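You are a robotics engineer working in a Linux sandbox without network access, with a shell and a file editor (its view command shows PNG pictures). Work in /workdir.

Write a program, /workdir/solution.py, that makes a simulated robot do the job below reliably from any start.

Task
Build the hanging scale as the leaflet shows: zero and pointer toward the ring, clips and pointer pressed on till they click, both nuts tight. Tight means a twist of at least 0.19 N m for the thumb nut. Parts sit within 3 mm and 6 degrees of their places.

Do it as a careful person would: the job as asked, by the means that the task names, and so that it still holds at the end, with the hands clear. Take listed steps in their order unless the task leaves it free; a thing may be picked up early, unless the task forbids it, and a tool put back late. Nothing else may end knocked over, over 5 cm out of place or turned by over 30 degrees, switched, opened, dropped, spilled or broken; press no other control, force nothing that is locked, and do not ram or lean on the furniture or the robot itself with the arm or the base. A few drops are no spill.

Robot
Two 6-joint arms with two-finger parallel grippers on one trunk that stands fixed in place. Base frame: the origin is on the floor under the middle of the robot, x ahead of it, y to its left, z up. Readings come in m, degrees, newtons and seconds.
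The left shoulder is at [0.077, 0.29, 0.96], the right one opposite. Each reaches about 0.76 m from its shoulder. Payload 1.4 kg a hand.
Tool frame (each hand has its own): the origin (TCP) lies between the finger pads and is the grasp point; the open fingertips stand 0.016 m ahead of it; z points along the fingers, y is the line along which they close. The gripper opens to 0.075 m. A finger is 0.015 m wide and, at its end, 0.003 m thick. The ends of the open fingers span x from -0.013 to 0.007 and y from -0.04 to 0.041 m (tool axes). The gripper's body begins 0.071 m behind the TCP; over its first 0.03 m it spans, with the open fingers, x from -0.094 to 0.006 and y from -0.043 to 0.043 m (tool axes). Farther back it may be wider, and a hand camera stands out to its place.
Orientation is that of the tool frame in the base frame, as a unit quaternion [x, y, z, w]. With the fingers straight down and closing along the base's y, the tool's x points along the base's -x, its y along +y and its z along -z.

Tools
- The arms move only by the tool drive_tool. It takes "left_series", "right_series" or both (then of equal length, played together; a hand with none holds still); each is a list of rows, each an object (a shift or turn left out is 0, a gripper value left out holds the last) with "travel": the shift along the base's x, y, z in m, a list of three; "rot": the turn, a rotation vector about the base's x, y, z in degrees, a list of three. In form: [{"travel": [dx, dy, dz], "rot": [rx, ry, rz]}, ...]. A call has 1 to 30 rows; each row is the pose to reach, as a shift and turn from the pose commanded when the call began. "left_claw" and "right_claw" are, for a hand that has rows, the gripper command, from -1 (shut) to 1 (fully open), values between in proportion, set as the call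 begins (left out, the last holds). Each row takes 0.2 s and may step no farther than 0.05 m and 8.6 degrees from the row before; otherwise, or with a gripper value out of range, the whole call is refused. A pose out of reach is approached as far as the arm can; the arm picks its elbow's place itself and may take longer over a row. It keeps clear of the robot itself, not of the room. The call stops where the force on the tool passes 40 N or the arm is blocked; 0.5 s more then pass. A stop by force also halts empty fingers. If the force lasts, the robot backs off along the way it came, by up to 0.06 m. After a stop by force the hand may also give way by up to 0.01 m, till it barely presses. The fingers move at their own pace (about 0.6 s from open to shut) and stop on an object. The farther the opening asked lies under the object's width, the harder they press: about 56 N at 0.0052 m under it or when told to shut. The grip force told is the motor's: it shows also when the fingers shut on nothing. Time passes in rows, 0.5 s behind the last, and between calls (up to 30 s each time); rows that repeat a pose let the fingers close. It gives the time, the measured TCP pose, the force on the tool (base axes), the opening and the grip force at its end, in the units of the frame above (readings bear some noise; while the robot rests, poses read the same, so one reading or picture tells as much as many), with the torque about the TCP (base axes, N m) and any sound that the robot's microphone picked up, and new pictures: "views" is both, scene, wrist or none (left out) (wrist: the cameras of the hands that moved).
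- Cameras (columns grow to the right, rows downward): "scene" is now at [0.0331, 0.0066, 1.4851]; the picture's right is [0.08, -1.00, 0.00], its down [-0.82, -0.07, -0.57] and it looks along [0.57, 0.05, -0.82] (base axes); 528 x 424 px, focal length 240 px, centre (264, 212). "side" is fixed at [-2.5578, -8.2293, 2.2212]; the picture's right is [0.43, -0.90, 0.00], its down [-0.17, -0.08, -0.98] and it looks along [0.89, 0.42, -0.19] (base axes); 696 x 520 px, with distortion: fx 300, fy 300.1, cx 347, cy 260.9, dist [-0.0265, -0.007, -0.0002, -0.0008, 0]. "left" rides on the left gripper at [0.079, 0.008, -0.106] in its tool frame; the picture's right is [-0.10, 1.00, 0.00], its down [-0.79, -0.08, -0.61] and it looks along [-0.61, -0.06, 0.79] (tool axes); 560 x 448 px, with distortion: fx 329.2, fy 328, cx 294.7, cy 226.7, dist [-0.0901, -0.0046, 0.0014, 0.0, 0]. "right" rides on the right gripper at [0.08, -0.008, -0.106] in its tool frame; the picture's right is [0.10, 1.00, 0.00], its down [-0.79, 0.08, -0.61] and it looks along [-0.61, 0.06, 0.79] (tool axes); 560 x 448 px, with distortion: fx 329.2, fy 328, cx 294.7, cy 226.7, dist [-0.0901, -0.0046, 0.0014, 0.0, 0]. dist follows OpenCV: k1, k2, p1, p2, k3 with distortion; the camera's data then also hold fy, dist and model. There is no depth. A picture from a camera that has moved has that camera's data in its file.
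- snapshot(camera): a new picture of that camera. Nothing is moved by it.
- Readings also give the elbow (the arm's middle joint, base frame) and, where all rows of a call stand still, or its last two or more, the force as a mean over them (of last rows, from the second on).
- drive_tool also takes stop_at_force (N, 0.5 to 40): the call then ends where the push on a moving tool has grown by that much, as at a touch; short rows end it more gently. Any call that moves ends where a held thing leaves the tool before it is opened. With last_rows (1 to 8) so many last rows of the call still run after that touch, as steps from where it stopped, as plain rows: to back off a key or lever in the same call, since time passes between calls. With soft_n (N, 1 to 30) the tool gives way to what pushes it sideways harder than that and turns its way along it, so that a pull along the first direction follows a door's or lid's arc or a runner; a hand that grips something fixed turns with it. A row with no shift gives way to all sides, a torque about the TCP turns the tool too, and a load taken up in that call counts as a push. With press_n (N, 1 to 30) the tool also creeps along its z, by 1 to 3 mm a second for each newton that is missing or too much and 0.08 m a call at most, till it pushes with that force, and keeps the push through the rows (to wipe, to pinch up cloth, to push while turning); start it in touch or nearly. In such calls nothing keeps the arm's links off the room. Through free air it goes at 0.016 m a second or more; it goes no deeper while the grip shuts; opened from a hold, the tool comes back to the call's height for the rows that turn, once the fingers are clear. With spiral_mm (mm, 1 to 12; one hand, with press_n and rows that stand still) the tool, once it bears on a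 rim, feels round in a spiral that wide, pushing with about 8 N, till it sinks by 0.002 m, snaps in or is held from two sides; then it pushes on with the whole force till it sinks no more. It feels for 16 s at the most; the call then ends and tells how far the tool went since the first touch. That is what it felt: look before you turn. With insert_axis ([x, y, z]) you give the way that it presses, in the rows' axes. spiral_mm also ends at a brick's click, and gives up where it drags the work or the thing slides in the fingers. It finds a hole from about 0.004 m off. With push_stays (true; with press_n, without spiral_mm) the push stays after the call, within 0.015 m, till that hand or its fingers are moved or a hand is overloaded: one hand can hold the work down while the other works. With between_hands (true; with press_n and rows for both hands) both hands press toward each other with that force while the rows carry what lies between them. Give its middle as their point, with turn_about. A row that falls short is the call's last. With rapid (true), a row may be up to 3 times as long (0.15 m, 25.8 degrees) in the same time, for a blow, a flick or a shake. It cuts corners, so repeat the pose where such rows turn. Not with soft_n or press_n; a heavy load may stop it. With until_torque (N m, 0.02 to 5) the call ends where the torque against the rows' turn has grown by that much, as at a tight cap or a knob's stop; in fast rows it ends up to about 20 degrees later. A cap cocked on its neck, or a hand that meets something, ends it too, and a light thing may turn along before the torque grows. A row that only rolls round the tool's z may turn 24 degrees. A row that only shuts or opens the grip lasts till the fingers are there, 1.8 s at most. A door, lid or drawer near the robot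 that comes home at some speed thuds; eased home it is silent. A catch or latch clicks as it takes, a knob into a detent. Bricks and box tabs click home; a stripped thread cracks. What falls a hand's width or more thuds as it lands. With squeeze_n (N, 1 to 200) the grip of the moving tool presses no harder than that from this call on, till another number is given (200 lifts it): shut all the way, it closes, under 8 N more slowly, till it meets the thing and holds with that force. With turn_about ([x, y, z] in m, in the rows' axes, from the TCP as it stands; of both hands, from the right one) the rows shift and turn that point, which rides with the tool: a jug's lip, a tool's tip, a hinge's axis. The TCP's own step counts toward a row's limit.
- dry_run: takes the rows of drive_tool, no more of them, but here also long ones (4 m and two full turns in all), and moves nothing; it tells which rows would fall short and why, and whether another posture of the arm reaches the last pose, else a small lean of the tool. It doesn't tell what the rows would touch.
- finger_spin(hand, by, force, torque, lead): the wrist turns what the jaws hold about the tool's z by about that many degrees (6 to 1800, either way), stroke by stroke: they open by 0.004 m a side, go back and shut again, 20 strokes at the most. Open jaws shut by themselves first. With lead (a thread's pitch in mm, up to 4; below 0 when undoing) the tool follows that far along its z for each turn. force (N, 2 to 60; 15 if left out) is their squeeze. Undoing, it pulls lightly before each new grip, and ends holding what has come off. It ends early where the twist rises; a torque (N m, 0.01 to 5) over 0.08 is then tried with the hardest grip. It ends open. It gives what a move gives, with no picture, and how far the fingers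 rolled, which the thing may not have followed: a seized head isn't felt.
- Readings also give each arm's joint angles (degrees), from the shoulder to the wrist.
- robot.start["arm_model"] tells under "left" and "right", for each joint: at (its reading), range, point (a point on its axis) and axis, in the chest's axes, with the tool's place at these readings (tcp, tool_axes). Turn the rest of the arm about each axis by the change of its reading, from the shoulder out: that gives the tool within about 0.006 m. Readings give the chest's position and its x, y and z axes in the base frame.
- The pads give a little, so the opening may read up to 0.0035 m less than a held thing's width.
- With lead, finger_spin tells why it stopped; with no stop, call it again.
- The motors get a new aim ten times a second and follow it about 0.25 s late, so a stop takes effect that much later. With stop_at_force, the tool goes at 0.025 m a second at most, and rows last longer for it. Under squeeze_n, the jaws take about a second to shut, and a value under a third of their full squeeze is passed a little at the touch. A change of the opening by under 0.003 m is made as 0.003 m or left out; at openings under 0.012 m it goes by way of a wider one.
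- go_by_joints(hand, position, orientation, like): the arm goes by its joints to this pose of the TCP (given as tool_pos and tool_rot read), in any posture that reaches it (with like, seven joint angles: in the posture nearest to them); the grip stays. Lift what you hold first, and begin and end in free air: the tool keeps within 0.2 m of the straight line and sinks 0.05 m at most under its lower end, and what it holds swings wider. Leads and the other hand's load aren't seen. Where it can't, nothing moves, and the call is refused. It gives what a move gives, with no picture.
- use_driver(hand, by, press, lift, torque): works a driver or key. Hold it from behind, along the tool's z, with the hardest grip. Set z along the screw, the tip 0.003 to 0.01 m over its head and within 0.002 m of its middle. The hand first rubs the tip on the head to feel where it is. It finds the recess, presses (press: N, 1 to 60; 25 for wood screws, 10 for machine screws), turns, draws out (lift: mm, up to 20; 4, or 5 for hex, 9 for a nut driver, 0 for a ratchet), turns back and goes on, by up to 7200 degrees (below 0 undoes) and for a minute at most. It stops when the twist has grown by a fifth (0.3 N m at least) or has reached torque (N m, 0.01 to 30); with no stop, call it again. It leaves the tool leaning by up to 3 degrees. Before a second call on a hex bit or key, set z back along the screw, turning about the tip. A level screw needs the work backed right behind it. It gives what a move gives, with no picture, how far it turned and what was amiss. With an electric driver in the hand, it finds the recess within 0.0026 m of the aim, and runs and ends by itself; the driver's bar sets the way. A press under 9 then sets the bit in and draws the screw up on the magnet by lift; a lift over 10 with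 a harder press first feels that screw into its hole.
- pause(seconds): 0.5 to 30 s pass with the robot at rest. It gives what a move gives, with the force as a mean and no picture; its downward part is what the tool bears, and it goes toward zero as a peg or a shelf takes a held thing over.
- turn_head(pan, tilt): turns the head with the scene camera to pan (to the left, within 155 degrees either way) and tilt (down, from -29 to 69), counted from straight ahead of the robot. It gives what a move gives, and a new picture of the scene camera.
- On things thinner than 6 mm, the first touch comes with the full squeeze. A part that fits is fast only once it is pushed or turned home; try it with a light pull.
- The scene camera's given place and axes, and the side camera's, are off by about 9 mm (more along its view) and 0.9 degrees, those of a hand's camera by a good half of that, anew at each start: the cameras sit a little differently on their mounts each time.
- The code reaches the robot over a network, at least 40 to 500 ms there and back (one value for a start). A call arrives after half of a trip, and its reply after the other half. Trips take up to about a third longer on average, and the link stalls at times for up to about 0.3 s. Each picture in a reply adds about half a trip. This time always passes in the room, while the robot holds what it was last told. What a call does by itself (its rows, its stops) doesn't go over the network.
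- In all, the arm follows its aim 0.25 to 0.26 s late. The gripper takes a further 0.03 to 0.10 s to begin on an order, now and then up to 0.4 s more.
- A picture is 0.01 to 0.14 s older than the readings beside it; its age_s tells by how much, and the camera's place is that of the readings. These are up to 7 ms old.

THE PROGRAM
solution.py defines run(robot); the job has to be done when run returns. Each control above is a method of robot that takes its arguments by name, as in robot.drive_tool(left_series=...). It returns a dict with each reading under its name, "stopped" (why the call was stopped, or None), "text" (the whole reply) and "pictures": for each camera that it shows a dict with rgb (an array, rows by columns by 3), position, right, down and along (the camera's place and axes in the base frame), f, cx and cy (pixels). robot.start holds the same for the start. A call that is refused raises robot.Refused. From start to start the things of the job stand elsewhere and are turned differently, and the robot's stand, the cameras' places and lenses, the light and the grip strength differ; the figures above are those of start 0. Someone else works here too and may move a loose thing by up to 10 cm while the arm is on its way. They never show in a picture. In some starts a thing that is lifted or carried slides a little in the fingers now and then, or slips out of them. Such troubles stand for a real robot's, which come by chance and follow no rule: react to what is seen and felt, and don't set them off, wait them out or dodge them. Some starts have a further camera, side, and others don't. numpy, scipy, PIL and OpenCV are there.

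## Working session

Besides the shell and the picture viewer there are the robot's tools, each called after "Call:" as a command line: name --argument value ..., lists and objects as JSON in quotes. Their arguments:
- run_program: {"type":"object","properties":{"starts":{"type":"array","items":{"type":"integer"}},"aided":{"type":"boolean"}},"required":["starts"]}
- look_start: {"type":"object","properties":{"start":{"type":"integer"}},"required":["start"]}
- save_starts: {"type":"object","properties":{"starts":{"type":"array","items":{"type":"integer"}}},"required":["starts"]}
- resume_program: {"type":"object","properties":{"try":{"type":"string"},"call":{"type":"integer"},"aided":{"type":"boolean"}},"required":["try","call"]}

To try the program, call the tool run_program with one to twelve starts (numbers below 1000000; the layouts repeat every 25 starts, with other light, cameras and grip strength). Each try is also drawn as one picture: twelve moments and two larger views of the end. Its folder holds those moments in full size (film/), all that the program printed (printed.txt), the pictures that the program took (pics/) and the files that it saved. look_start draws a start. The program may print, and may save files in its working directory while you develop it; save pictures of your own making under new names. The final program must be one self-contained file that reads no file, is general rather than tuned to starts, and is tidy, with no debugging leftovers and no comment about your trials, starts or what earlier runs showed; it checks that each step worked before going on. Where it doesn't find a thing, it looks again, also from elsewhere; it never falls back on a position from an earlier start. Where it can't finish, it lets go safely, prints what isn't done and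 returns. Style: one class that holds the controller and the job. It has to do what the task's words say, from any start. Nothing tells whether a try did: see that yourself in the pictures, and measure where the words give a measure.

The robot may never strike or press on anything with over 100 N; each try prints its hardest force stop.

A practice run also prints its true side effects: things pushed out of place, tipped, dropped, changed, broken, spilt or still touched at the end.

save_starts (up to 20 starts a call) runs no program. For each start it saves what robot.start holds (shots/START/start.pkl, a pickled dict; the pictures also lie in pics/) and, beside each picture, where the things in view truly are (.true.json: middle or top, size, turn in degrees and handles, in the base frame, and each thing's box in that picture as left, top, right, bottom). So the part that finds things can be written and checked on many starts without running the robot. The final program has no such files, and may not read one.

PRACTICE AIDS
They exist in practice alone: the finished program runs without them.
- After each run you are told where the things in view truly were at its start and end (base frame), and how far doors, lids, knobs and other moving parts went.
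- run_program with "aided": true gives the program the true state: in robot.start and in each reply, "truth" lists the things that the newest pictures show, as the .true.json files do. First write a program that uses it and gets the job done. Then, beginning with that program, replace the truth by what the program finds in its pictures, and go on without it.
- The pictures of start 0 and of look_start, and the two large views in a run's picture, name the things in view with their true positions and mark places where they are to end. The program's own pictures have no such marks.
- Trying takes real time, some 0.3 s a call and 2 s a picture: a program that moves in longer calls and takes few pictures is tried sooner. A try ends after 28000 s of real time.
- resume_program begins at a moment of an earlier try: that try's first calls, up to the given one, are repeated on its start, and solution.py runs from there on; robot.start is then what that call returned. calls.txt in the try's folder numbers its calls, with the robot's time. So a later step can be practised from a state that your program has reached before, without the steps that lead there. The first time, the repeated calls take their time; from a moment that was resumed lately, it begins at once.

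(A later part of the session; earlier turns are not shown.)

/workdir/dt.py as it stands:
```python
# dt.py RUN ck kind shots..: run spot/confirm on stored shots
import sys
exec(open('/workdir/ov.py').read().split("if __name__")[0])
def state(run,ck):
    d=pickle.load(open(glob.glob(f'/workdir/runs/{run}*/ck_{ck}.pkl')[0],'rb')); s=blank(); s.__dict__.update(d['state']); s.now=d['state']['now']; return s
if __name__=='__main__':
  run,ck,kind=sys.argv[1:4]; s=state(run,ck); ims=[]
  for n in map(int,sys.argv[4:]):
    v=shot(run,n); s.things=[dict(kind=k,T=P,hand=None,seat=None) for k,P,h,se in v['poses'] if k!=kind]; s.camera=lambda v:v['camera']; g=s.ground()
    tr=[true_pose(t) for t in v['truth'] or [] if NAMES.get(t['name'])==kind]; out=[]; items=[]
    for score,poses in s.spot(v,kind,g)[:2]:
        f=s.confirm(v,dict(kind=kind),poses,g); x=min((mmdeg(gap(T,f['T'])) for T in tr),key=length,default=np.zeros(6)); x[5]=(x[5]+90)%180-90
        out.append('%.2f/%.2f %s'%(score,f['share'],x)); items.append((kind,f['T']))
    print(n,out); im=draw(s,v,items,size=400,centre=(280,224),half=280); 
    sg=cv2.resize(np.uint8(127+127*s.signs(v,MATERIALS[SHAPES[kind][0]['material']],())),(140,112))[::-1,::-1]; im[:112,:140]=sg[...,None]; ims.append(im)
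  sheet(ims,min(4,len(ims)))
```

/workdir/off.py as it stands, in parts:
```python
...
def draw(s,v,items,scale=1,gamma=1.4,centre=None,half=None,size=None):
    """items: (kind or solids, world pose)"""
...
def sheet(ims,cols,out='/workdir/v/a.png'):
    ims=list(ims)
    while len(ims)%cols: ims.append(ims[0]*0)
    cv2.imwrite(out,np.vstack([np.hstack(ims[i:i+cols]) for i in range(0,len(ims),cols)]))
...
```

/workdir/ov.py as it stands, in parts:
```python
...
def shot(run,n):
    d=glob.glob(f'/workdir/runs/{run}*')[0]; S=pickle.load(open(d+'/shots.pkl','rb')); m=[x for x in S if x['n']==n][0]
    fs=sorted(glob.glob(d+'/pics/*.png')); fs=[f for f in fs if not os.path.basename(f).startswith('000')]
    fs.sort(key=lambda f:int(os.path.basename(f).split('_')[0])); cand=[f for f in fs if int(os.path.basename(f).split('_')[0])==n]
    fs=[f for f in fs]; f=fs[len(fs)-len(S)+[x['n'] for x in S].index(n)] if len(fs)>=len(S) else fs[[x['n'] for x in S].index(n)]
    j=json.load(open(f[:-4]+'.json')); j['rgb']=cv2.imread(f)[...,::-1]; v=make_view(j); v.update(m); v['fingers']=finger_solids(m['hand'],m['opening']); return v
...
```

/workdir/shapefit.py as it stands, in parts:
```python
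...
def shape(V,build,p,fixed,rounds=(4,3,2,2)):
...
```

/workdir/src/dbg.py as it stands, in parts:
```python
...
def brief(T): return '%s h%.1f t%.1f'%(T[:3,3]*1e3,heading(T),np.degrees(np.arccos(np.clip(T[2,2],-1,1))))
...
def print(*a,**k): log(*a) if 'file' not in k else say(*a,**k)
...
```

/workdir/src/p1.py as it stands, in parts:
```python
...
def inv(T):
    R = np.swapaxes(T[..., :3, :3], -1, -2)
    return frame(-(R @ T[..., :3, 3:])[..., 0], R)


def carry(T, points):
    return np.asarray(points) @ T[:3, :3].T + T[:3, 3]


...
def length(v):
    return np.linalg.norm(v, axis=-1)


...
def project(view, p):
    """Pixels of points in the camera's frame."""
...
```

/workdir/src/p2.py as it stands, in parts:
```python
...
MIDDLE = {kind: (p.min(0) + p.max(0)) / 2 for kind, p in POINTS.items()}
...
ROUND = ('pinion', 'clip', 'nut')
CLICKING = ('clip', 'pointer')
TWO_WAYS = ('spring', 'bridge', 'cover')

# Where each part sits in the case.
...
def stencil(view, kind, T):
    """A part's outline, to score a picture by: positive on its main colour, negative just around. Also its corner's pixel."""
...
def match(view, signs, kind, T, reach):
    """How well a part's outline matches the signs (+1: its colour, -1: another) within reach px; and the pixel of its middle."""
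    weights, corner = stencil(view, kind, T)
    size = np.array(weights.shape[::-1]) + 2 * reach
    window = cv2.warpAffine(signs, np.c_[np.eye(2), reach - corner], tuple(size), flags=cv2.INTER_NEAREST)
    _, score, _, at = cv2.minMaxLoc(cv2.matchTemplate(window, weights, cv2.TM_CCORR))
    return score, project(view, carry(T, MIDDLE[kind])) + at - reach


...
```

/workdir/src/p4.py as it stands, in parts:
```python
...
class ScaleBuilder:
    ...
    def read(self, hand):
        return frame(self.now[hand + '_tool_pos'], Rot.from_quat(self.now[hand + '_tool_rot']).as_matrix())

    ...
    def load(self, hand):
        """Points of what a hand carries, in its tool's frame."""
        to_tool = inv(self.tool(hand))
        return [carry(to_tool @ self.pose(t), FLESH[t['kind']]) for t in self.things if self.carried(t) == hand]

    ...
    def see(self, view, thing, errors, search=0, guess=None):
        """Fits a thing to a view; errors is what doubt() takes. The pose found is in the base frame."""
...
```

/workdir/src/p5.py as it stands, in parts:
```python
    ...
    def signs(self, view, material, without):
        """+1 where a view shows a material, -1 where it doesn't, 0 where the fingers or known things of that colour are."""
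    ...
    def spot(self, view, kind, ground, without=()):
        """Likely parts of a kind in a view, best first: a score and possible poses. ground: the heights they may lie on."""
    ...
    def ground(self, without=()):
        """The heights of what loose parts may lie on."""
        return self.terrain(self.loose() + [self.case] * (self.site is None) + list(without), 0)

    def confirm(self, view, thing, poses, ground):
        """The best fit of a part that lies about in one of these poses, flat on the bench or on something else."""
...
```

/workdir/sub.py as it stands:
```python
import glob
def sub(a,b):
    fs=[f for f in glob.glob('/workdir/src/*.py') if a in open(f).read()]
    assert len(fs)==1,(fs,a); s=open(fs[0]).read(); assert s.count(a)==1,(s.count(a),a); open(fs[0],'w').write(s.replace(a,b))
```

```bash
cd /workdir && cat > t.py <<'EOF'
exec(open('/workdir/dt.py').read().split("if __name__=='__main__':\n  run")[0])
run='039_start103'; S=pickle.load(open(f'runs/{run}/shots.pkl','rb')); s=state('037_start103',60); ims=[]
for m in S:
    if not m['hand'] or m['n']<8: continue
    tr=[t for t in m['truth'] or [] if 'pinion' in t['name']]
    p=carry(inv(m['camera']),np.array([.49,.303,.745]))
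    if p[2]<0 or length(p[:2])/p[2]>.6: continue
    v=shot(run,m['n']); s.things=[dict(kind=k,T=P,hand=None,seat=None) for k,P,h,se in v['poses']]; s.camera=lambda v:v['camera']; s.mount={v['hand']:v['mount']}; s.site=None
    f=s.spot(v,'board',s.ground()); print(m['n'],'%.2f'%length(p),[(round(a,2),(b[0][:3,3]*1e3).round()) for a,b in f][:2])
    if len(ims)<8:
        im=draw(s,v,[],size=400,centre=(280,224),half=280); sg=cv2.resize(np.uint8(127+127*s.signs(v,'wood',())),(200,160))[::-1,::-1]; im[:160,:200]=sg[...,None]; ims.append(im)
sheet(ims,4)
EOF
python t.py
```

```text
25 0.53 [(0.6, array([508., 306., 741.]))]
33 0.61 []
50 0.49 [(0.51, array([494., 305., 741.]))]
53 0.55 [(0.56, array([500., 313., 741.]))]
56 0.31 [(0.52, array([495., 302., 741.]))]
77 0.60 []
83 0.25 [(0.43, array([495., 303., 741.]))]
114 0.28 [(0.48, array([494., 302., 741.]))]
139 0.31 [(0.58, array([494., 307., 741.]))]
147 0.58 []
149 0.56 []
152 0.33 []
155 0.80 []
158 0.30 [(0.62, array([493., 306., 741.]))]
160 0.31 [(0.74, array([489., 309., 741.]))]
162 0.31 [(0.77, array([489., 296., 741.]))]
188 0.51 []
214 0.56 [(0.62, array([501., 312., 741.]))]
```

View /workdir/v/a.png

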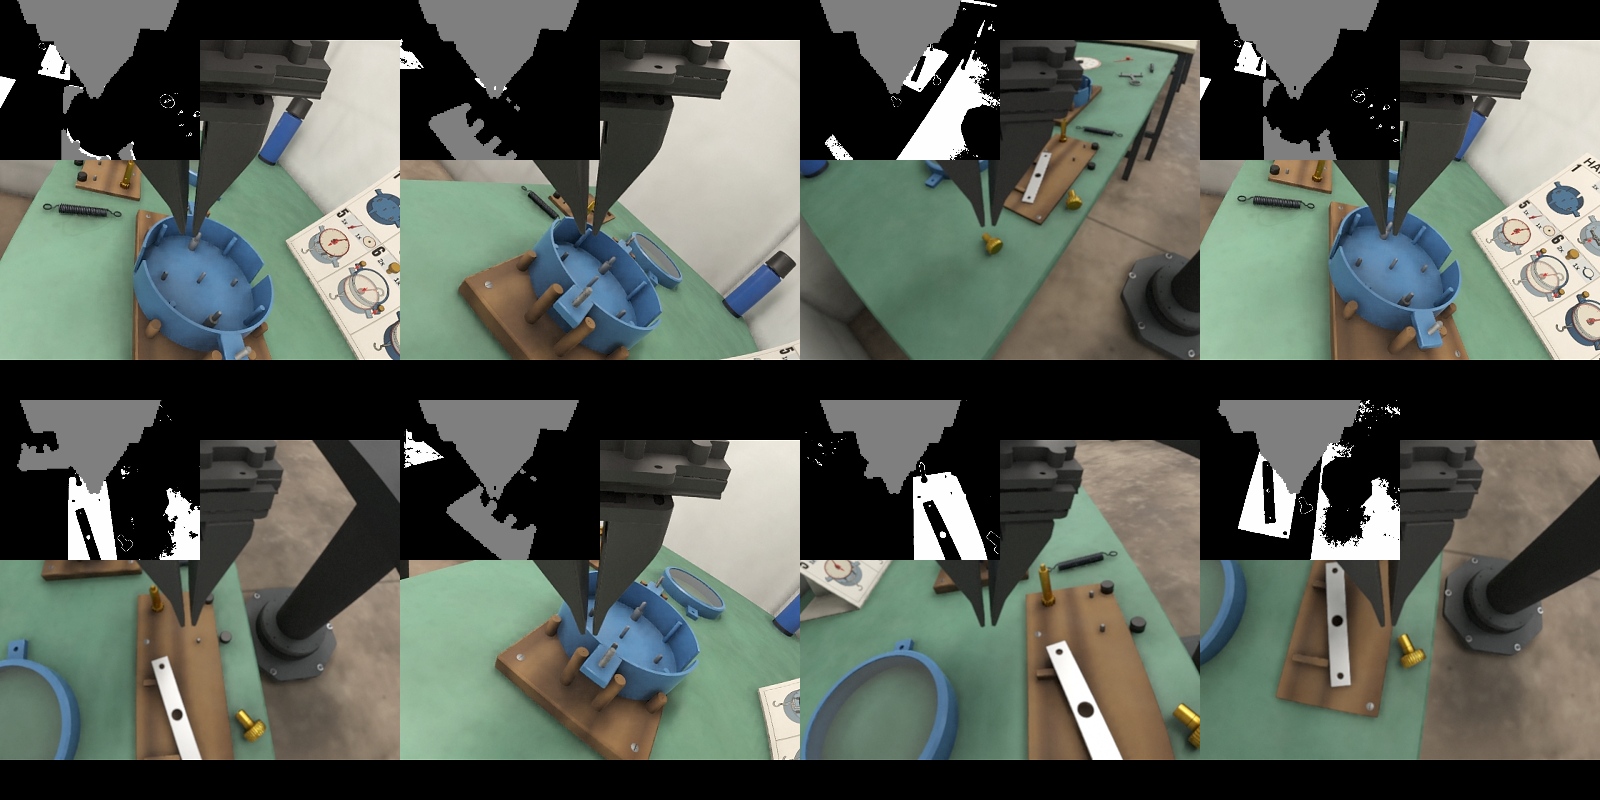

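```bash
cd /workdir && cat > t.py <<'EOF'
exec(open('/workdir/dt.py').read().split("if __name__=='__main__':\n  run")[0])
run='039_start103'; s=state('037_start103',60); ims=[]
for n in (25,50,53,56,83,114,139,158,160,162,214):
    v=shot(run,n); s.things=[dict(kind=k,T=P,hand=None,seat=None) for k,P,h,se in v['poses']]; s.camera=lambda v:v['camera']; s.mount={v['hand']:v['mount']}; s.site=None
    g=s.ground(); score,poses=s.spot(v,'board',g)[0]; f=s.confirm(v,dict(kind='board'),poses,g); signs=s.signs(v,'wood',())
    vis=match(v,np.abs(signs),'board',inv(v['camera'])@poses[0],0)[0]; w,c=stencil(v,'board',inv(v['camera'])@poses[0]); win=cv2.warpAffine(np.abs(signs),np.c_[np.eye(2),-c],w.shape[::-1],flags=cv2.INTER_NEAREST)
    f2=s.see(v,dict(kind='board'),(10,2,1.5,6),20,poses[0])
    print(n,'%.2f vis %.2f share %.2f %d'%(score,(np.abs(w)*win).sum(),f['share'],f['count']),brief(f['T']),'| %.2f'%f2['share'],brief(f2['T']))
    if n>100: ims.append(draw(s,v,[('board',f['T'])],size=400,centre=(280,224),half=280))
sheet(ims,3)
EOF
python t.py; grep -n "def see" -A22 src/p4.py | cut -d- -f2-
```

```text
25 0.60 vis 0.77 share 0.78 107 [508.4 308.  743.8] h88.7 t0.8 | 0.78 [508.5 308.7 743.4] h88.7 t0.8
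50 0.51 vis 0.71 share 0.68 156 [492.8 303.7 740.9] h89.8 t1.1 | 0.68 [492.8 303.5 740.7] h89.8 t1.1
53 0.56 vis 0.74 share 0.79 111 [496.6 304.  738.5] h90.0 t0.2 | 0.88 [496.3 297.9 741.6] h90.0 t0.3
56 0.52 vis 0.65 share 0.73 154 [495.1 303.4 740.3] h89.9 t0.4 | 0.73 [495.1 303.4 740.4] h89.9 t0.4
83 0.43 vis 0.54 share 0.72 209 [497.3 301.2 739.7] h89.9 t0.2 | 0.72 [497.3 301.  739.6] h89.9 t0.2
114 0.48 vis 0.61 share 0.74 154 [493.3 302.5 739.7] h89.8 t0.4 | 0.74 [493.3 302.5 739.6] h89.8 t0.4
139 0.58 vis 0.69 share 0.72 168 [493.6 298.3 739.8] h90.0 t0.2 | 0.72 [493.6 298.  740.3] h90.0 t0.1
158 0.62 vis 0.84 share 0.73 309 [495.7 302.  739.9] h90.2 t0.5 | 0.73 [495.8 301.9 740.1] h90.2 t0.6
160 0.74 vis 1.00 share 0.46 213 [490.4 309.6 740.6] h89.8 t0.4 | 0.46 [490.9 309.3 740.4] h89.7 t0.4
162 0.77 vis 1.00 share 0.56 277 [496.1 300.9 737.5] h90.4 t0.5 | 0.70 [496.  300.2 738.7] h90.4 t0.5
214 0.62 vis 0.81 share 0.75 113 [497.3 303.5 738.9] h89.8 t0.5 | 0.77 [497.1 299.6 741.2] h89.8 t0.5
222:    def see(self, view, thing, errors, search=0, guess=None):
        """Fits a thing to a view; errors is what doubt() takes. The pose found is in the base frame."""
        kind, C, T = thing['kind'], self.camera(view), self.pose(thing) if guess is None else guess
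        seated = [t for t in self.things if t['seat'] is not None] if kind == 'case' else []
        solids = SHAPES[kind] + [s for t in seated for s in moved(SHAPES[t['kind']], t['seat'])]
        others = self.scenery(view, [thing] + seated)
        found = fit(view, solids, inv(C) @ T, doubt(T, *errors), others, (8, 5, 3, 2) if search > 10 else (4, 3, 2), search)
        headed = HEADINGS[kind](view, found['T']) if kind == 'clip' or kind in HEADINGS and errors[3] >= 2 else None
        if headed is not None and headed is not found['T']:
            found = fit(view, solids, headed, doubt(T, 1, errors[1] / 2, errors[2] / 2, 2), others, (4, 3, 2))
        return dict(found, seen=found['T'], T=C @ found['T'], headed=headed is not None)

    def vantages(self, hand, target, distance):
        """Tool poses from which a hand's camera sees a point, and their costs."""
        way = target - self.root[hand]
        tools = turn('z', np.degrees(np.arctan2(way[1], way[0]))) @ LOOKS
        tools[:, :3, 3] = target - tools[:, :3, :3] @ (self.mount[hand][:3, 3] + distance * SIGHT)
        cost = self.strain(hand, tools) + 6 * (1 + (tools[:, :3, :3] @ SIGHT)[:, 2])
        tools, cost = tools[np.isfinite(cost)], cost[np.isfinite(cost)]
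        free = clearance(cv2.dilate(self.terrain(), disc(12)), tools, gripper_points(SHUT)) > 0.02
        return tools[free], cost[free]

    def look_at(self, hand, target, distance, unlike=(), novelty=1.5):
```

View /workdir/v/a.png

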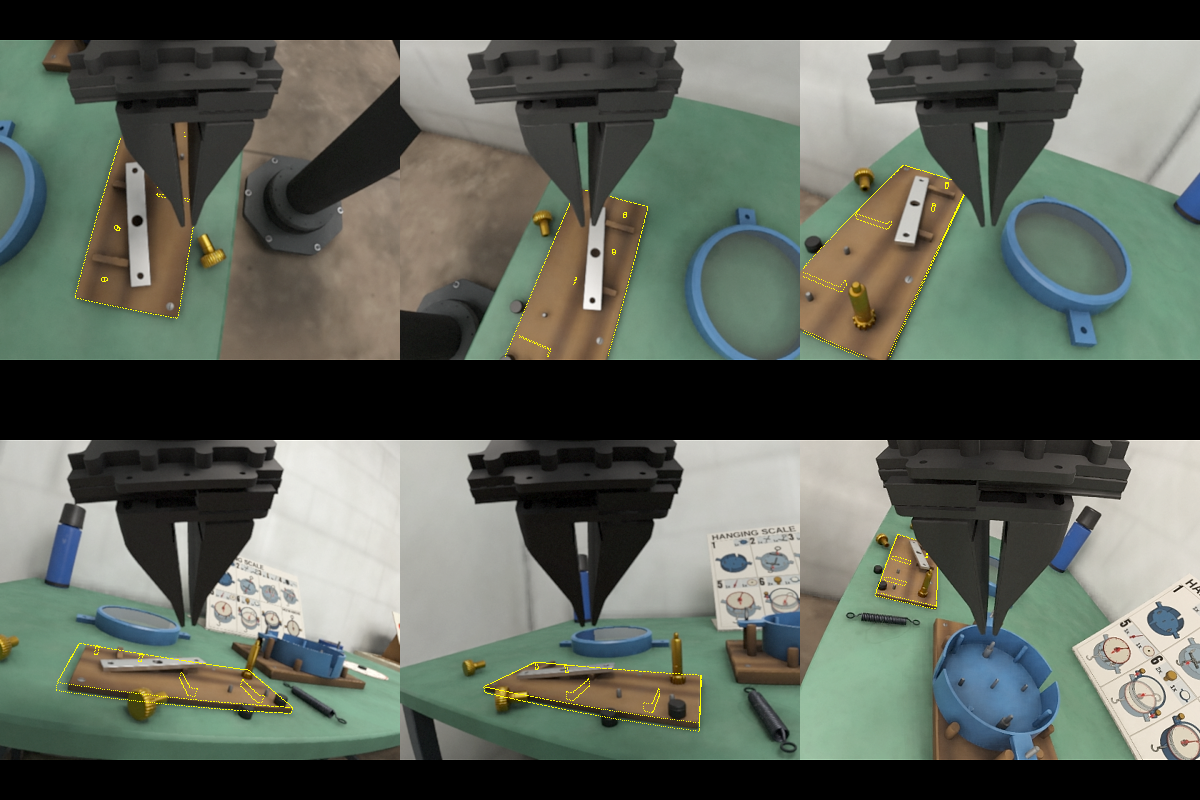

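```bash
cd /workdir && cat > ed.tmp.py <<'EOF'
from sub import sub
sub("""    return score, project(view, carry(T, MIDDLE[kind])) + at - reach
""","""    if kind in BULKY:
        score /= max(np.abs(weights * window[at[1]:, at[0]:][:len(weights), :weights.shape[1]]).sum(), 0.7)
    return score, project(view, carry(T, MIDDLE[kind])) + at - reach
""")
sub("""CLICKING = ('clip', 'pointer')
""","""CLICKING = ('clip', 'pointer')
BULKY = ('board', 'dial', 'cover')  # these seldom show whole in a close view
""")
EOF
python ed.tmp.py; python lg.py 039_start101 "fit_part cover" | cut -c1-700 | head -40; python lg.py 039_start105 "fit_part cover" | cut -c1-700 | head -40
```

```text
== 039_start101

> fit_part cover 0 [call 742]
<route inf left 0 tilt 0 from [687.9 280.8 739.6] h87.9 t0.1 to None cpu 0.0
> draw_near cover [call 742]; bear 750 [-2.7 3 -7 ] moved [0.9 -1.4 -0.7 -0.1 -0.1 0.1] F [-5.8 -1.4 0.6] heard: snap
> seek cover [call 751]
add cover [625.8 307.9 751 ] h60.4 t0.3 #753
<route 1.8 left 0 tilt 0 from [625.8 307.9 739.9] h60.4 t0.3 to None cpu 0.0
> take cover [call 753]; lower left -2.8 Fz 4.7; grip w 23.8;< take True
> insert cover [call 764]; offset #785 [2.6 4.9 22.9 0.5 -0.3 -1.9] true [0.8 4.9 17 -5 3 ]; call 789 {4} l [305 -16.8 820.2] F [-1.7 -5.2 6.7] w 25.2 51.5 ; offset #790 [0.3 4.9 15.5 1.2 -3.6 -2.4] true [-1.5 4.9 14 -6 3 ]
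Trying again: the cover has slipped.
> empty_hands [call 794]; STOP 795 stopped in row 1 (left hand): the held thing left the tool; the commanded pose is now the measured one; note 795 stopped in row 1 (left hand): the held thing left the tool; the commanded pose is now the measured one
> seek cover [call 796]
Traceback (most recent call last):; File "solution.py", line 2059, in _persist; File "solution.py", line 1925, in persist; File "solution.py", line 1911, in empty_hands; File "solution.py", line 1475, in seek; File "solution.py", line 1164, in find
RuntimeError: no cover found

Stopped, as no cover found Not fitted: cover, nut, nut
> empty_hands [call 917]
FINAL hook bar [-0.7 -0.9 -0.5 0 0 ] | hanger [-0.1 -0.8 0 0 0 ] | spring [-0.5 -1.1 0.5 0 0 ] | spring [-0.5 -1.2 0.5 0 0 ] | pinion [-0.5 0.9 0 0 2 ] | bridge [0 0 0 0 0] | clip n/a | clip n/a | dial [-0.5 0.9 -0.5 1 0 ] | pointer [-0.9 2.7 -2 -2 2 ] | cover

== 039_start105

> fit_part cover 0 [call 1058]
<route inf left 0 tilt 1 from [711.3 368.1 741.5] h103.3 t0.6 to None cpu 0.0
> draw_near cover [call 1058]; bear 1067 [-0.9 -3.9 -7 ] moved [-0 -0.7 -0.2 -0.4 -0.1 -0.2] F [-4.5 -0.1 -0.2] heard: snap
> seek cover [call 1069]
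add cover [681.7 244.5 750.9] h122.4 t0.3 #1071
<route 25.2 left 63 tilt 37 from [681.6 244.6 740.9] h122.4 t0.3 to None cpu 0.2
> take cover [call 1071]; lower left 0.9 Fz 4.9; grip w 23.6;< take True
> insert cover [call 1082]; offset #1104 [-1 0.4 26.1 -0.2 0.3 0.1] true [-1.7 1.5 27 0 0 ]; call 1108 {4} l [437.5 -170.1 824.5] F [-1.6 1.8 5.1] w 23.6 54.9 ; offset #1109 [6 3.6 21.5 0.4 -1.3 0.1] true [5.4 4.8 22 0 1 ]; offset #1130 [2.9 -2.4 26.9 -0.2 -0.5 0.1] true [2.7 -1.7 28 2 2 ]; call 1134 {4} l [435.2 -167.4 823.9] F [-6.3 7 6.2] w 23.6 54.6 ; offset #1135 [2.9 -0 22.5 -0 -1.1 -0.4] true [1 -0.2 25 2 3 ]; STOP 1136 stopped in row 5 (left hand): it sank and bears again, or is held from two sides; the commanded pose is now the measured one; call 1136 {7, 'spiral_mm': 3} l [437.6 -168.8 805.4] F [-1 1.8 1.3] w 23.6 54.9 the left tool went since the first touch: [0.0033, -0.0008, -0.
> seek cover [call 1147]
RELEASE cover #1260 est None true [-2.4 -19.1 0 -10 9 ]
Traceback (most recent call last):; File "solution.py", line 2059, in _persist; File "solution.py", line 1927, in persist; File "solution.py", line 1899, in do_step; File "solution.py", line 1887, in fit_part; File "solution.py", line 2054, in _release; File "solution.py", line 1855, in release; File "solution.py", line 1475, in seek; File "solution.py", line 1164, in find
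RuntimeError: no cover found

Stopped, as no cover found Not fitted: cover, nut, nut
> empty_hands [call 1260]
FINAL hook bar [-0.4 -0.7 -0.5 -1 0 ] | hanger [-0.6 0.9 0 -2 0 ] | spring [-0.6 0.6 0.5 0 0 ] | spring [-0.8 -2.2 0.5 0 0 ] | pinion [0 0 0 -0 0] | bridge [-1 0.3 0 0 0 ] | clip n/a | clip n/a | dial [0 0 -0.5 -1 0 ] | pointer [0.2 1.6 -1 -3 0 ] | cover [-2.4
```

```bash
cd /workdir && python lg.py 039_start101 "insert cover" "empty_hands" -v -a | cut -c1-200 | head -60
```

```text
== 039_start101

> insert cover [call 764]
 see #766 l cover 0.71 126 [1.5 -0.2 -1.6 -0.1 0.3 0.5]*
 see #766 l case 0.78 438 [2.3 -0.3 0.5 -0.3 -0.2 -0.3]
 offset #766 [3 32.2 29.5 0.1 -1.2 0.7] true [1.2 31.9 25 1 3 ]
 see #769 l cover 0.67 124 [0.5 -0.8 -3.1 0.5 1 -0.5]*
 see #769 l case 0.63 352 [0.3 3.7 1.3 -0.1 0.2 0 ]
 offset #769 [-2 8.4 19.2 0.7 -1 -1.6] true [-1.7 9.3 17 -3 3 ]
 see #773 l cover 0.73 130 [-0.4 -1.7 -8 2.9 2.8 -0.7]*
 see #773 l case 0.6 350 [1.9 2.2 -1.7 -0.1 0.3 0 ]
 offset #773 [-0.9 6.2 18.2 -1 -3.5 -0.9] true [-1.5 7.1 18 -4 3 ]
 see #777 l cover 0.8 120 [-3.6 -2.8 -6.2 1.2 3.3 -2.3]*
 see #777 l case 0.57 370 [-0 0.2 -0.6 -0 -0.3 0 ]
 offset #777 [1 5.3 18.8 0.9 -3.6 -2.3] true [-0.6 5.4 18 -5 4 ]
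 see #781 l cover 0.77 116 [-3.1 -4 -5 0.7 2.5 -2.6]*
 see #781 l case 0.58 440 [0.5 -0.3 0.2 -0 -0.3 0 ]
 offset #781 [1.5 4.9 18 0.6 -2.8 -2.6] true [-0.1 4.5 16 -6 3 ]
 see #785 l cover 0.62 91 [-3.1 -3.3 -0.7 -0.4 0.5 -2 ]*
 see #785 l case 0.6 476 [0.9 -0.2 -0.1 0.1 0 0 ]
 offset #785 [2.6 4.9 22.9 0.5 -0.3 -1.9] true [0.8 4.9 17 -5 3 ]
 call 789 {4} l [305 -16.8 820.2] F [-1.7 -5.2 6.7] w 25.2 51.5 
 see #790 l cover 0.8 142 [-2.2 -5.3 -6 0.6 3.7 -2.7]*
 see #790 l case 0.63 491 [0.8 0.2 -0.8 0 -0.1 0 ]
 offset #790 [0.3 4.9 15.5 1.2 -3.6 -2.4] true [-1.5 4.9 14 -6 3 ]
 see #794 l cover 0.25 45 [-0.8 -0.2 -0.2 -1 1.9 -1.5]*
Trying again: the cover has slipped.
> empty_hands [call 794]
```

```bash
cd /workdir && sed -n 127,221p src/p4.py
```

```text
    def drive(self, hand, path, opening=None, **options):
        """Leads the tool through true poses. Tells whether it went on to the end."""
        goals = np.array([self.read(hand), *self.as_read(hand, np.array(path))])
        if opening is not None:
            options[hand + '_claw'] = float(np.clip(opening / 0.0375 - 1, -1, 1))
        for i in range(1, len(goals), 30):
            steps = gap(goals[i - 1], goals[i:i + 30])
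            rows = [dict(travel=s[:3].tolist(), rot=np.degrees(s[3:]).tolist()) for s in steps]
            if self.call('drive_tool', **{hand + '_series': rows}, **options)['stopped']:
                return False
        return True

    def bear(self, hand, path, point, force):
        """Leads the tool along a path while a point of it pushes with a force. The soft joints get the lead that this takes."""
        q = arm_angles(self.root[hand], np.array([path[0]] * 6 + list(path) + [path[-1]] * 4))[0]
        places = (arm_pose(self.root[hand], q[:, None] + 1e-4 * np.c_[np.zeros(6), CHAIN].T) @ np.r_[point, 1])[..., :3]
        lead = (places[:, 1:] - places[:, :1]) / 1e-4 @ force / STIFFNESS @ CHAIN.T
        share = np.r_[np.arange(1, 7) / 6, np.ones(len(path)), np.arange(3, -1, -1) / 4]
        self.drive(hand, arm_pose(self.root[hand], q + share[:, None] * lead))

    def straight(self, start, goal, step=0.025):
        x = gap(start, goal)
        n = int(max(length(x[:3]) / step, length(x[3:]) / (5 * DEG))) + 1
        x = np.outer(np.arange(1, n + 1) / n, x)
        return frame(start[:3, 3] + x[:, :3], Rot.from_rotvec(x[:, 3:]).as_matrix() @ start[:3, :3])

    def swing(self, hand, start, goal, step):
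        """A path on which all joints turn evenly."""
        a, b = arm_angles(self.root[hand], np.array([start, goal]))[0]
        fine = arm_pose(self.root[hand], np.linspace(a, b, 41))
        x = gap(fine[:-1], fine[1:])
        rows = np.r_[0, np.cumsum(np.maximum(length(x[:, :3]) / step, length(x[:, 3:]) / (6.5 * DEG)))]
        u = np.interp(np.linspace(0, rows[-1], int(rows[-1]) + 2), rows, np.linspace(0, 1, 41))
        return arm_pose(self.root[hand], a + u[:, None] * (b - a))

    def slide_to(self, hand, goal, step=0.025, **options):
        return self.drive(hand, self.within_reach(hand, self.straight(self.tool(hand), goal, step)), **options)

    def settle(self, hand, goal, close=0.5 * MM, tries=4):
        """Goes straight to a pose, and corrects till the readings agree."""
        for _ in range(tries):
            x = gap(self.tool(hand), goal)
            if length(x[:2]) < close and abs(x[2]) < 1.5 * close and length(x[3:]) < close / 0.06:
                break
            self.slide_to(hand, goal)

    def load(self, hand):
        """Points of what a hand carries, in its tool's frame."""
        to_tool = inv(self.tool(hand))
        return [carry(to_tool @ self.pose(t), FLESH[t['kind']]) for t in self.things if self.carried(t) == hand]

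    def travel(self, hand, goal, opening=None):
        """Goes to a pose through free air: up as far as needed, over, and down."""
        H, start, load = cv2.dilate(self.terrain(), disc(8)), self.tool(hand), self.load(hand)
        points = np.vstack([gripper_points(w) for w in {self.opening(hand), opening or self.opening(hand)}] + load)
        step = 0.022 if load else 0.035
        for level in min(start[2, 3], goal[2, 3]) + np.arange(0, 0.2, 0.012):
            a, b = [raised(T, max(0, level - T[2, 3])) for T in (start, goal)]
            over = self.swing(hand, *self.within_reach(hand, np.array([a, b])), step)
            if clearance(H, self.swing(hand, over[0], over[-1], 0.008), points).min() > 0.014:
                break
        up = self.straight(start, a, step) if a[2, 3] > start[2, 3] + MM else over[:0]
        down = [b, *self.straight(b, goal, step)] if b[2, 3] > goal[2, 3] + MM else []
        if not self.drive(hand, self.within_reach(hand, np.array([*up, *over, *down, goal])), opening):
            self.slide_to(hand, raised(self.tool(hand), 0.03))
            raise Mishap('the arm met something on its way, or lost its load')

    def park(self, hand, lift=0):
        side = np.sign(self.root[hand][1])
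        rest = frame(self.root[hand] + (0.17, side * 0.13, lift)) @ turn('z', side * 35) @ DOWN
        if length(gap(self.tool(hand), rest)[:3]) > 0.025:
            self.travel(hand, rest)

    def make_way(self, hand):
        self.park(HANDS[1 - HANDS.index(hand)])

    # ------------------------------------------------------------ looking

    def look(self, hand):
        """A view from a hand's camera, or from the head's if there is no hand."""
        view = make_view(self.robot.snapshot(camera=hand or 'scene')['pictures'][hand or 'scene'])
        view.update(hand=hand)
        if hand:
            view.update(fingers=finger_solids(hand, self.opening(hand)), reading=view['read'] @ inv(self.given_mount[hand]))
        return view

    def camera(self, view):
        return self.corrected(view['hand'], view['reading']) @ self.mount[view['hand']] if view['hand'] else view['read']

    def scenery(self, view, without=()):
        """All that a view may show, as solids with their poses in the camera's frame. The fingers come first."""
        to_camera = inv(self.camera(view))
        scene = [(view['fingers'], inv(self.mount[view['hand']]))] if view['hand'] else []
        return scene + [(SHAPES[t['kind']], to_camera @ self.pose(t)) for t in self.things if not any(t is w for w in without)]
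```

```bash
cd /workdir && python ov.py 039_start101 3 520 761 766 769 777 790 794 2>&1 | tail -3; grep -n "see #76[0-4]" runs/039_start101/log.txt | cut -c1-120; grep -n "'cover': \[" -A4 src/p2.py | head -8;  grep -n "'case': \[" -A8 src/p2.py | head -10
```

```text
    d=glob.glob(f'/workdir/runs/{run}*')[0]; S=pickle.load(open(d+'/shots.pkl','rb')); m=[x for x in S if x['n']==n][0]
                                                                                         ~~~~~~~~~~~~~~~~~~~~~~~~~~~^^^
IndexError: list index out of range
718:  see #764 l cover 0.23 48 [-0.1 -0.  -0.  -1.1 -0.9  0. ]
719:  see #764 l cover 0.73 133 [ 2.2  2.7 -1.1 -0.1 -0.4 -0.7]
720:  see #764 l cover 0.79 143 [ 2.2  3.  -1.5  0.  -0.2 -0.6]
721:  see #764 l cover 0.63 113 [ 2.4  4.3 -5.4 -1.1  0.8 -0.1]
722:  see #764 l cover 0.41 82 [ 2.1 -0.4  5.5  5.1 -1.6 -1.1]
723:  see #764 l cover 0.24 55 [ -2.   -5.  -25.7 -13.4   7.7  -0.8]
724:  see #764 l cover 0.22 47 [ 0.3 -1.2 29.7 12.2 -8.1 -0.5]
725:  see #764 l cover 0.51 90 [ 6.3 -0.7 -4.3 -4.1 -3.  -2.9]
726:  see #764 l cover 0.76 133 [ 2.4  3.8 -2.1  0.3 -0.3 -0.4]
32:    'cover': [tube(0, 0, 0, 26.4, 86.3, 'blue', 78), tube(0, 0, 26.4, 30, 83.3, 'blue', 76.8), tube(0, 0, 27.4, 27.5, 76.8, 'glass')]
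33-    + both_sides(lambda k: [box(k * 84, k * 119, -12.2, 12.2, 0, 9.6, 'blue'), hole(k * 106, 0, 9.6, 3.35)]),
34-    'nut': [tube(0, 0, 0, 21, 5.7, 'brass'), tube(0, 0, 21, 33, 12.7, 'brass'), hole(0, 0, 0, 3.3)],
35-    'cradle': [box(-129, 129, -80, 80, 0, 18, 'wood')] + both_sides(lambda k: [
36-        tube(k * x, j * y, 18, z, 6, 'wood') for j in (-1, 1) for x, y, z in ((65, 65, 41), (101, 19, 62))]),
--
55:    'pointer': [(0, 0, 58)], 'cover': [(0, 0, 46)], 'nut': [(-106, 0, 61.3), (106, 0, 61.3)]}.items()}
56-# The heights in the case at which a part's foot meets what it goes over.
14:    'case': [tube(0, 0, 0, 4.1, 85.3, 'blue'), tube(0, 0, 4.1, 23.2, 2.1, 'steel'),
15-             tube(0, 0, 4.1, 45.8, 85.3, 'blue', 81.7, (-84.5, 85.4)), tube(0, 0, 4.1, 45.8, 85.3, 'blue', 81.7, (94.6, 264.5)),
16-             tube(0, 52, 4.1, 16.2, 2.5, 'steel'), tube(0, -48, 4.1, 16.2, 2.5, 'steel')] + both_sides(lambda k: [
17-                 box(k * 84, k * 118, -12.3, 12.3, 39.6, 45.2, 'blue'), tube(k * 106, 0, 45.2, 64.4, 2.9, 'steel'),
18-                 tube(k * 58, 0, 4.1, 22, 5.7, 'steel'), tube(k * 58, 0, 22, 34.4, 2.9, 'steel'),
19-                 tube(k * 53.9, 53.9, 4.1, 41.8, 3.3, 'blue'), tube(k * 53.9, -53.9, 4.1, 41.8, 3.3, 'blue')]),
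20-    'hook bar': crossbar() + [box(-4, 4, -52, 0, 0, 6, 'steel'), box(9.8, 16, 0, 69, 0, 6, 'steel'), box(8, 9.9, 9, 69, 0, 6, 'steel', False),
21-                              tube(0, -74, 1.2, 4.4, 17.4, 'steel', 11.7, (-135, 90))],
22-    'hanger': crossbar() + [box(-4, 4, 0, 51, 0, 6, 'steel'), tube(0, 68.1, 1, 6, 18.8, 'steel', 12)],
--
```

View /workdir/v/a.png

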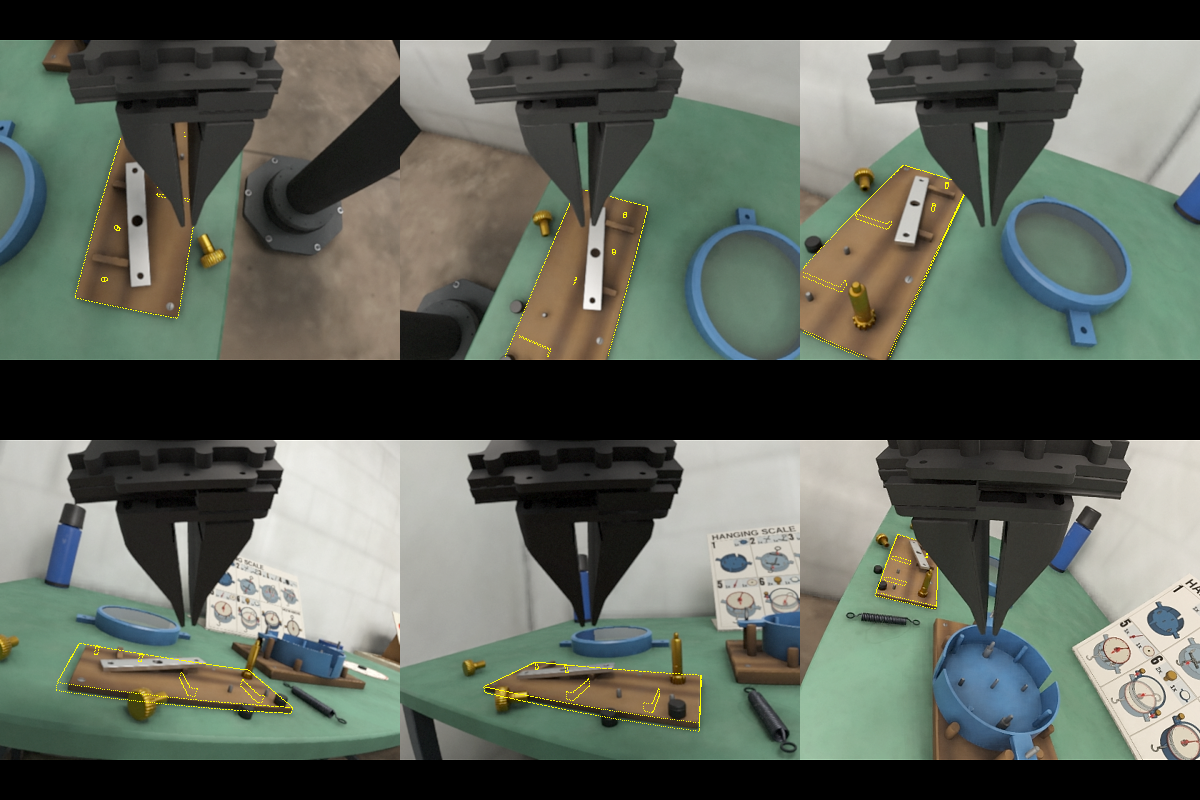

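```bash
cd /workdir && python ov.py 039_start101 3 520 764 766 769 777 790 794 2>&1 | tail -3; sed -n 58,65p src/dbg.py
```

```text
    def rel(s,kind,seat=None):
        tr=[t for t in (s.shots[-1]['truth'] or []) if t['name'] in NAMES]
        c=[true_pose(t) for t in tr if NAMES[t['name']]=='case']; p=[true_pose(t) for t in tr if NAMES[t['name']]==kind]
        if not c or not p: return 'n/a'
        seat=SEATS[kind][0] if seat is None else seat
        x=min((mmdeg(gap(seat,inv(c[0])@T)) for T in p),key=lambda x:length(x[:3]))
        if kind in TWO_WAYS: x[5]=(x[5]+90)%180-90
        x[5]*=kind not in ROUND; return np.r_[x[[0,1,2,5]],min([t for t in tr if NAMES[t['name']]==kind],key=lambda t:length((inv(c[0])@true_pose(t))[:3,3]-seat[:3,3]))['tilt']]
```

View /workdir/v/a.png

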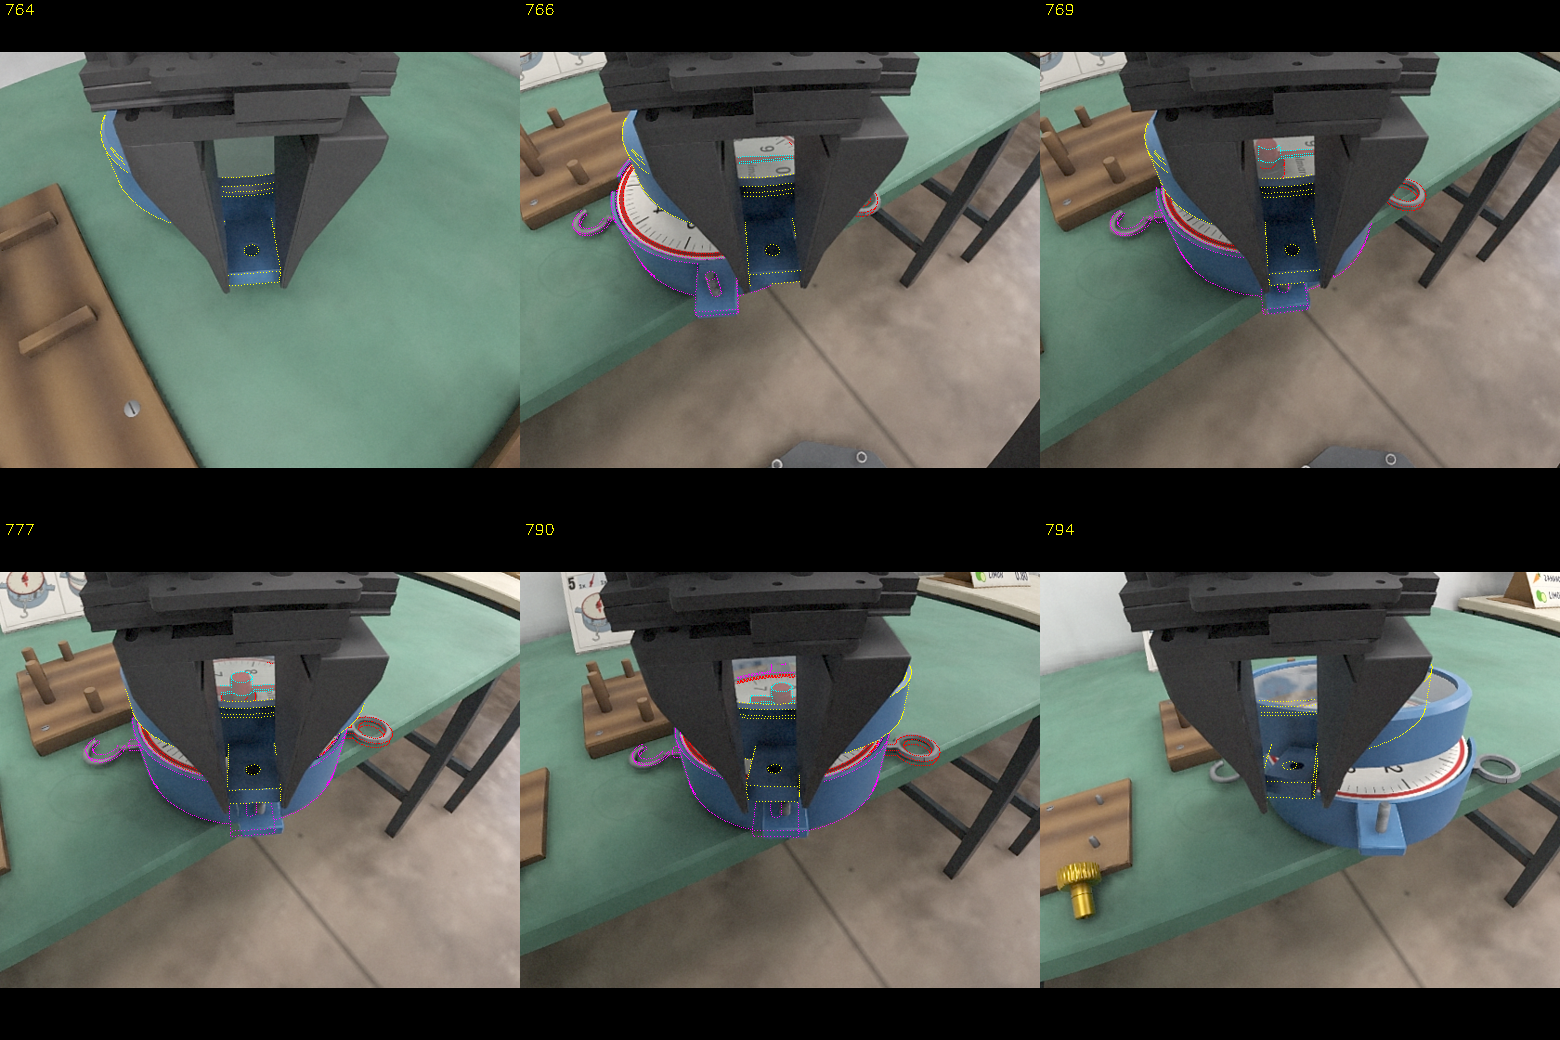

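```bash
cd /workdir
python lg.py 039_start106 "fit_part hanger" "fit_part spring" | cut -c1-900 | head -24;  python lg.py 039_start104 "fit_part hanger" "fit_part spring" | cut -c1-600 | head -50
```

```text
== 039_start106

> fit_part hanger 0 [call 232]
<route 9.3 right 172 tilt 7 from [594.7 -185.7 738.8] h121.9 t0.1 to None cpu 0.0
> take hanger [call 232]; lower left -0.7 Fz 0.9; grip w 36.7;< take True
> insert hanger [call 243]; offset #257 [0.2 0.2 17.3 -0.1 -0.3 -0.3] true [0.6 -4.3 15 -1 1 ]; call 258 {4} r [503.7 -62.9 756.1] F [-1.8 -1 7.5] w 36.7 57.0 ; offset #259 [-2.2 6.5 18.8 -10.9 2.1 -0.8] true [-1.4 -2.4 5 -2 13 ]; offset #270 [-3.1 6.9 19.3 0.5 1.8 -1.6] true [-2.7 1 11 -3 5 ]
Trying again: the case has moved.
> empty_hands [call 274]
> put hanger [call 276]; lower left -2.7 Fz 2.4; grip w 54.4
> seek_case [call 286]
> fit_part hanger 0 [call 289]
<route 6.2 right 183 tilt 0 from [544.6 -240 739.3] h29.2 t0.4 to None cpu 0.0
> take hanger [call 289]; lower left -2.8 Fz 3.7; grip w 37.1;< take True
> insert hanger [call 301]; offset #312 [0.7 0.4 66.3 11.2 2.8 -1.4] true [-1 -4.7 43 1 10 ]
Trying again: the hanger has slipped.
> empty_hands [call 316]
> put hanger [call 318]; lower left 0.5 Fz 3.0; grip w 54.1
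> seek_case [call 327]
> fit_part hanger 0 [call 330]
<route 6.6 right 57 tilt 15 from [521.6 -160.8 739 ] h-178.7 t0.4 to None cpu 0.0
> take hanger [call 330]; lower left -2.3 Fz 4.6; grip w 17.0; grip w 20.7
> seek hanger [call 342]
add hanger [523.3 -201.3 747.5] h-178.4 t2.0 #344;< take False
<route 7.9 right 183 tilt 2 from [522 -162.6 740.1] h-178.4 t2.0 to None cpu 0.6
== 039_start104

> fit_part hanger 0 [call 176]
<route 3.8 right 158 tilt 5 from [496.8 -450.1 741.4] h-179.4 t2.3 to None cpu 0.0
> take hanger [call 176]; lower left -1.3 Fz 6.0; grip w 37.4;< take True
> insert hanger [call 186]; offset #201 [0.7 -0.1 17.3 -0.1 0.2 -0.2] true [-0.2 0.8 16 0 2 ]; call 202 {4} r [508.4 -392 755.9] F [-2.1 -1.9 6.5] w 34.1 45.7 ; offset #203 [0 -0.9 13.1 -11.5 13.6 0.1] true [-1.6 0.1 5 -1 18 ]; offset #215 [-3.2 0.5 16.9 0.2 0.7 -0.6] true [-2.8 0.1 15 -1 3 ]
Trying again: the hanger has slipped.
> empty_hands [call 219]
> put hanger [call 220]; STOP 223 stopped in row 2 (right hand): the held thing left the tool; the commanded pose is now the measured one; note 223 stopped in row 2 (right hand): the held thing left the tool; the commanded pose is now the measured one; lower left -1.4 Fz 2.4; grip w 13.0
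> seek hanger [call 229]
add hanger [500.3 -467.7 748.6] h-164.5 t0.7 #242
> seek_case [call 242]
> fit_part hanger 0 [call 245]
<route 4.4 right 184 tilt 8 from [490 -430.3 740.4] h-164.5 t0.7 to None cpu 0.0
> take hanger [call 245]; lower left -3.0 Fz 2.2; grip w 37.7;< take True
> insert hanger [call 256]
Trying again: the hanger has slipped.
> empty_hands [call 258]
> put hanger [call 259]; STOP 260 stopped in row 12 (right hand): the held thing left the tool; the commanded pose is now the measured one; note 260 stopped in row 12 (right hand): the held thing left the tool; the commanded pose is now the measured one
Trying again: the arm met something on its way, or lost its load.
> empty_hands [call 261]
> seek hanger [call 262]
add hanger [504.2 -553.5 748.8] h108.8 t2.5 #265
> seek_case [call 265]
> fit_part hanger 0 [call 267]
<route 7.6 right 206 tilt 10 from [540.7 -541.1 740.4] h108.8 t2.5 to None cpu 0.6
> take hanger [call 267]; lower left -2.2 Fz 3.9; grip w 37.9;< take True
> insert hanger [call 279]; offset #303 [-0.9 1.3 17.3 -0.2 -0 0 ] true [-0.3 1.4 16 0 2 ]; call 307 {4} r [510 -497.1 756.6] F [8.1 -3.9 4.2] w 37.4 50.7 ; offset #308 [0.6 -0.1 10.3 -9.8 -11.9 1 ] true [0.1 1.6 3 2 14 ]; offset #321 [-0.3 -0 15.9 0.3 -0.4 0.2] true [-2.5 0.9 14 0 2 ]; call 322 {4} r [511.5 -493.1 760.3] F [-5 1.5 8.9] w 37.2 49.2 ; offset #323 [2.2 -0.5 13.9 -4.4 -10.3 0.5] true [-2 1.1 7 2 12 ]; call 324 {7, 'spiral_mm': 3} r [508.8 -497.5 754.4] F [4.6 0.4 8.5] w 36.0 42.1 the right tool went since the first touch: [0.0023, -0.0004, -0.0039]
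Trying again: the hanger has slipped.
> empty_hands [call 325]
> put hanger [call 327]; STOP 328 stopped in row 3 (right hand): the held thing left the tool; the commanded pose is now the measured one; note 328 stopped in row 3 (right hand): the held thing left the tool; the commanded pose is now the measured one
Trying again: the arm met something on its way, or lost its load.
> empty_hands [call 329]
> seek hanger [call 330]
add hanger [474.5 -450.8 750.3] h-156.6 t0.8 #397
> seek_case [call 397]
> fit_part hanger 0 [call 399]
<route 3.9 right 183 tilt 1 from [459 -415.1 742 ] h-156.6 t0.8 to None cpu 0.0
> take hanger [call 399]; lower left -3.2 Fz 2.2; grip w 37.7;< take True
> insert hanger [call 408]; offset #432 [-0.6 0.7 18.9 0.2 0 0.2] true [-0.6 -0.3 21 0 2 ]; call 434 {4} r [481.4 -493.7 754.1] F [-0.5 0.6 3.5] w 37.7 51.4 ; offset #435 [-0.4 0.9 -4.4 0.1 -0.3 -0.3] true [0.4 -0.4 0 0 4 ];< insert None; grip w 55.4
RELEASE hanger #438 est [0 -0.1 0.1] true [-0.4 0.7 0 0 0 ]
CHECKPOINT insert ('hanger', 0) 438 t=791
> fit_part spring 0 [call 438]
```

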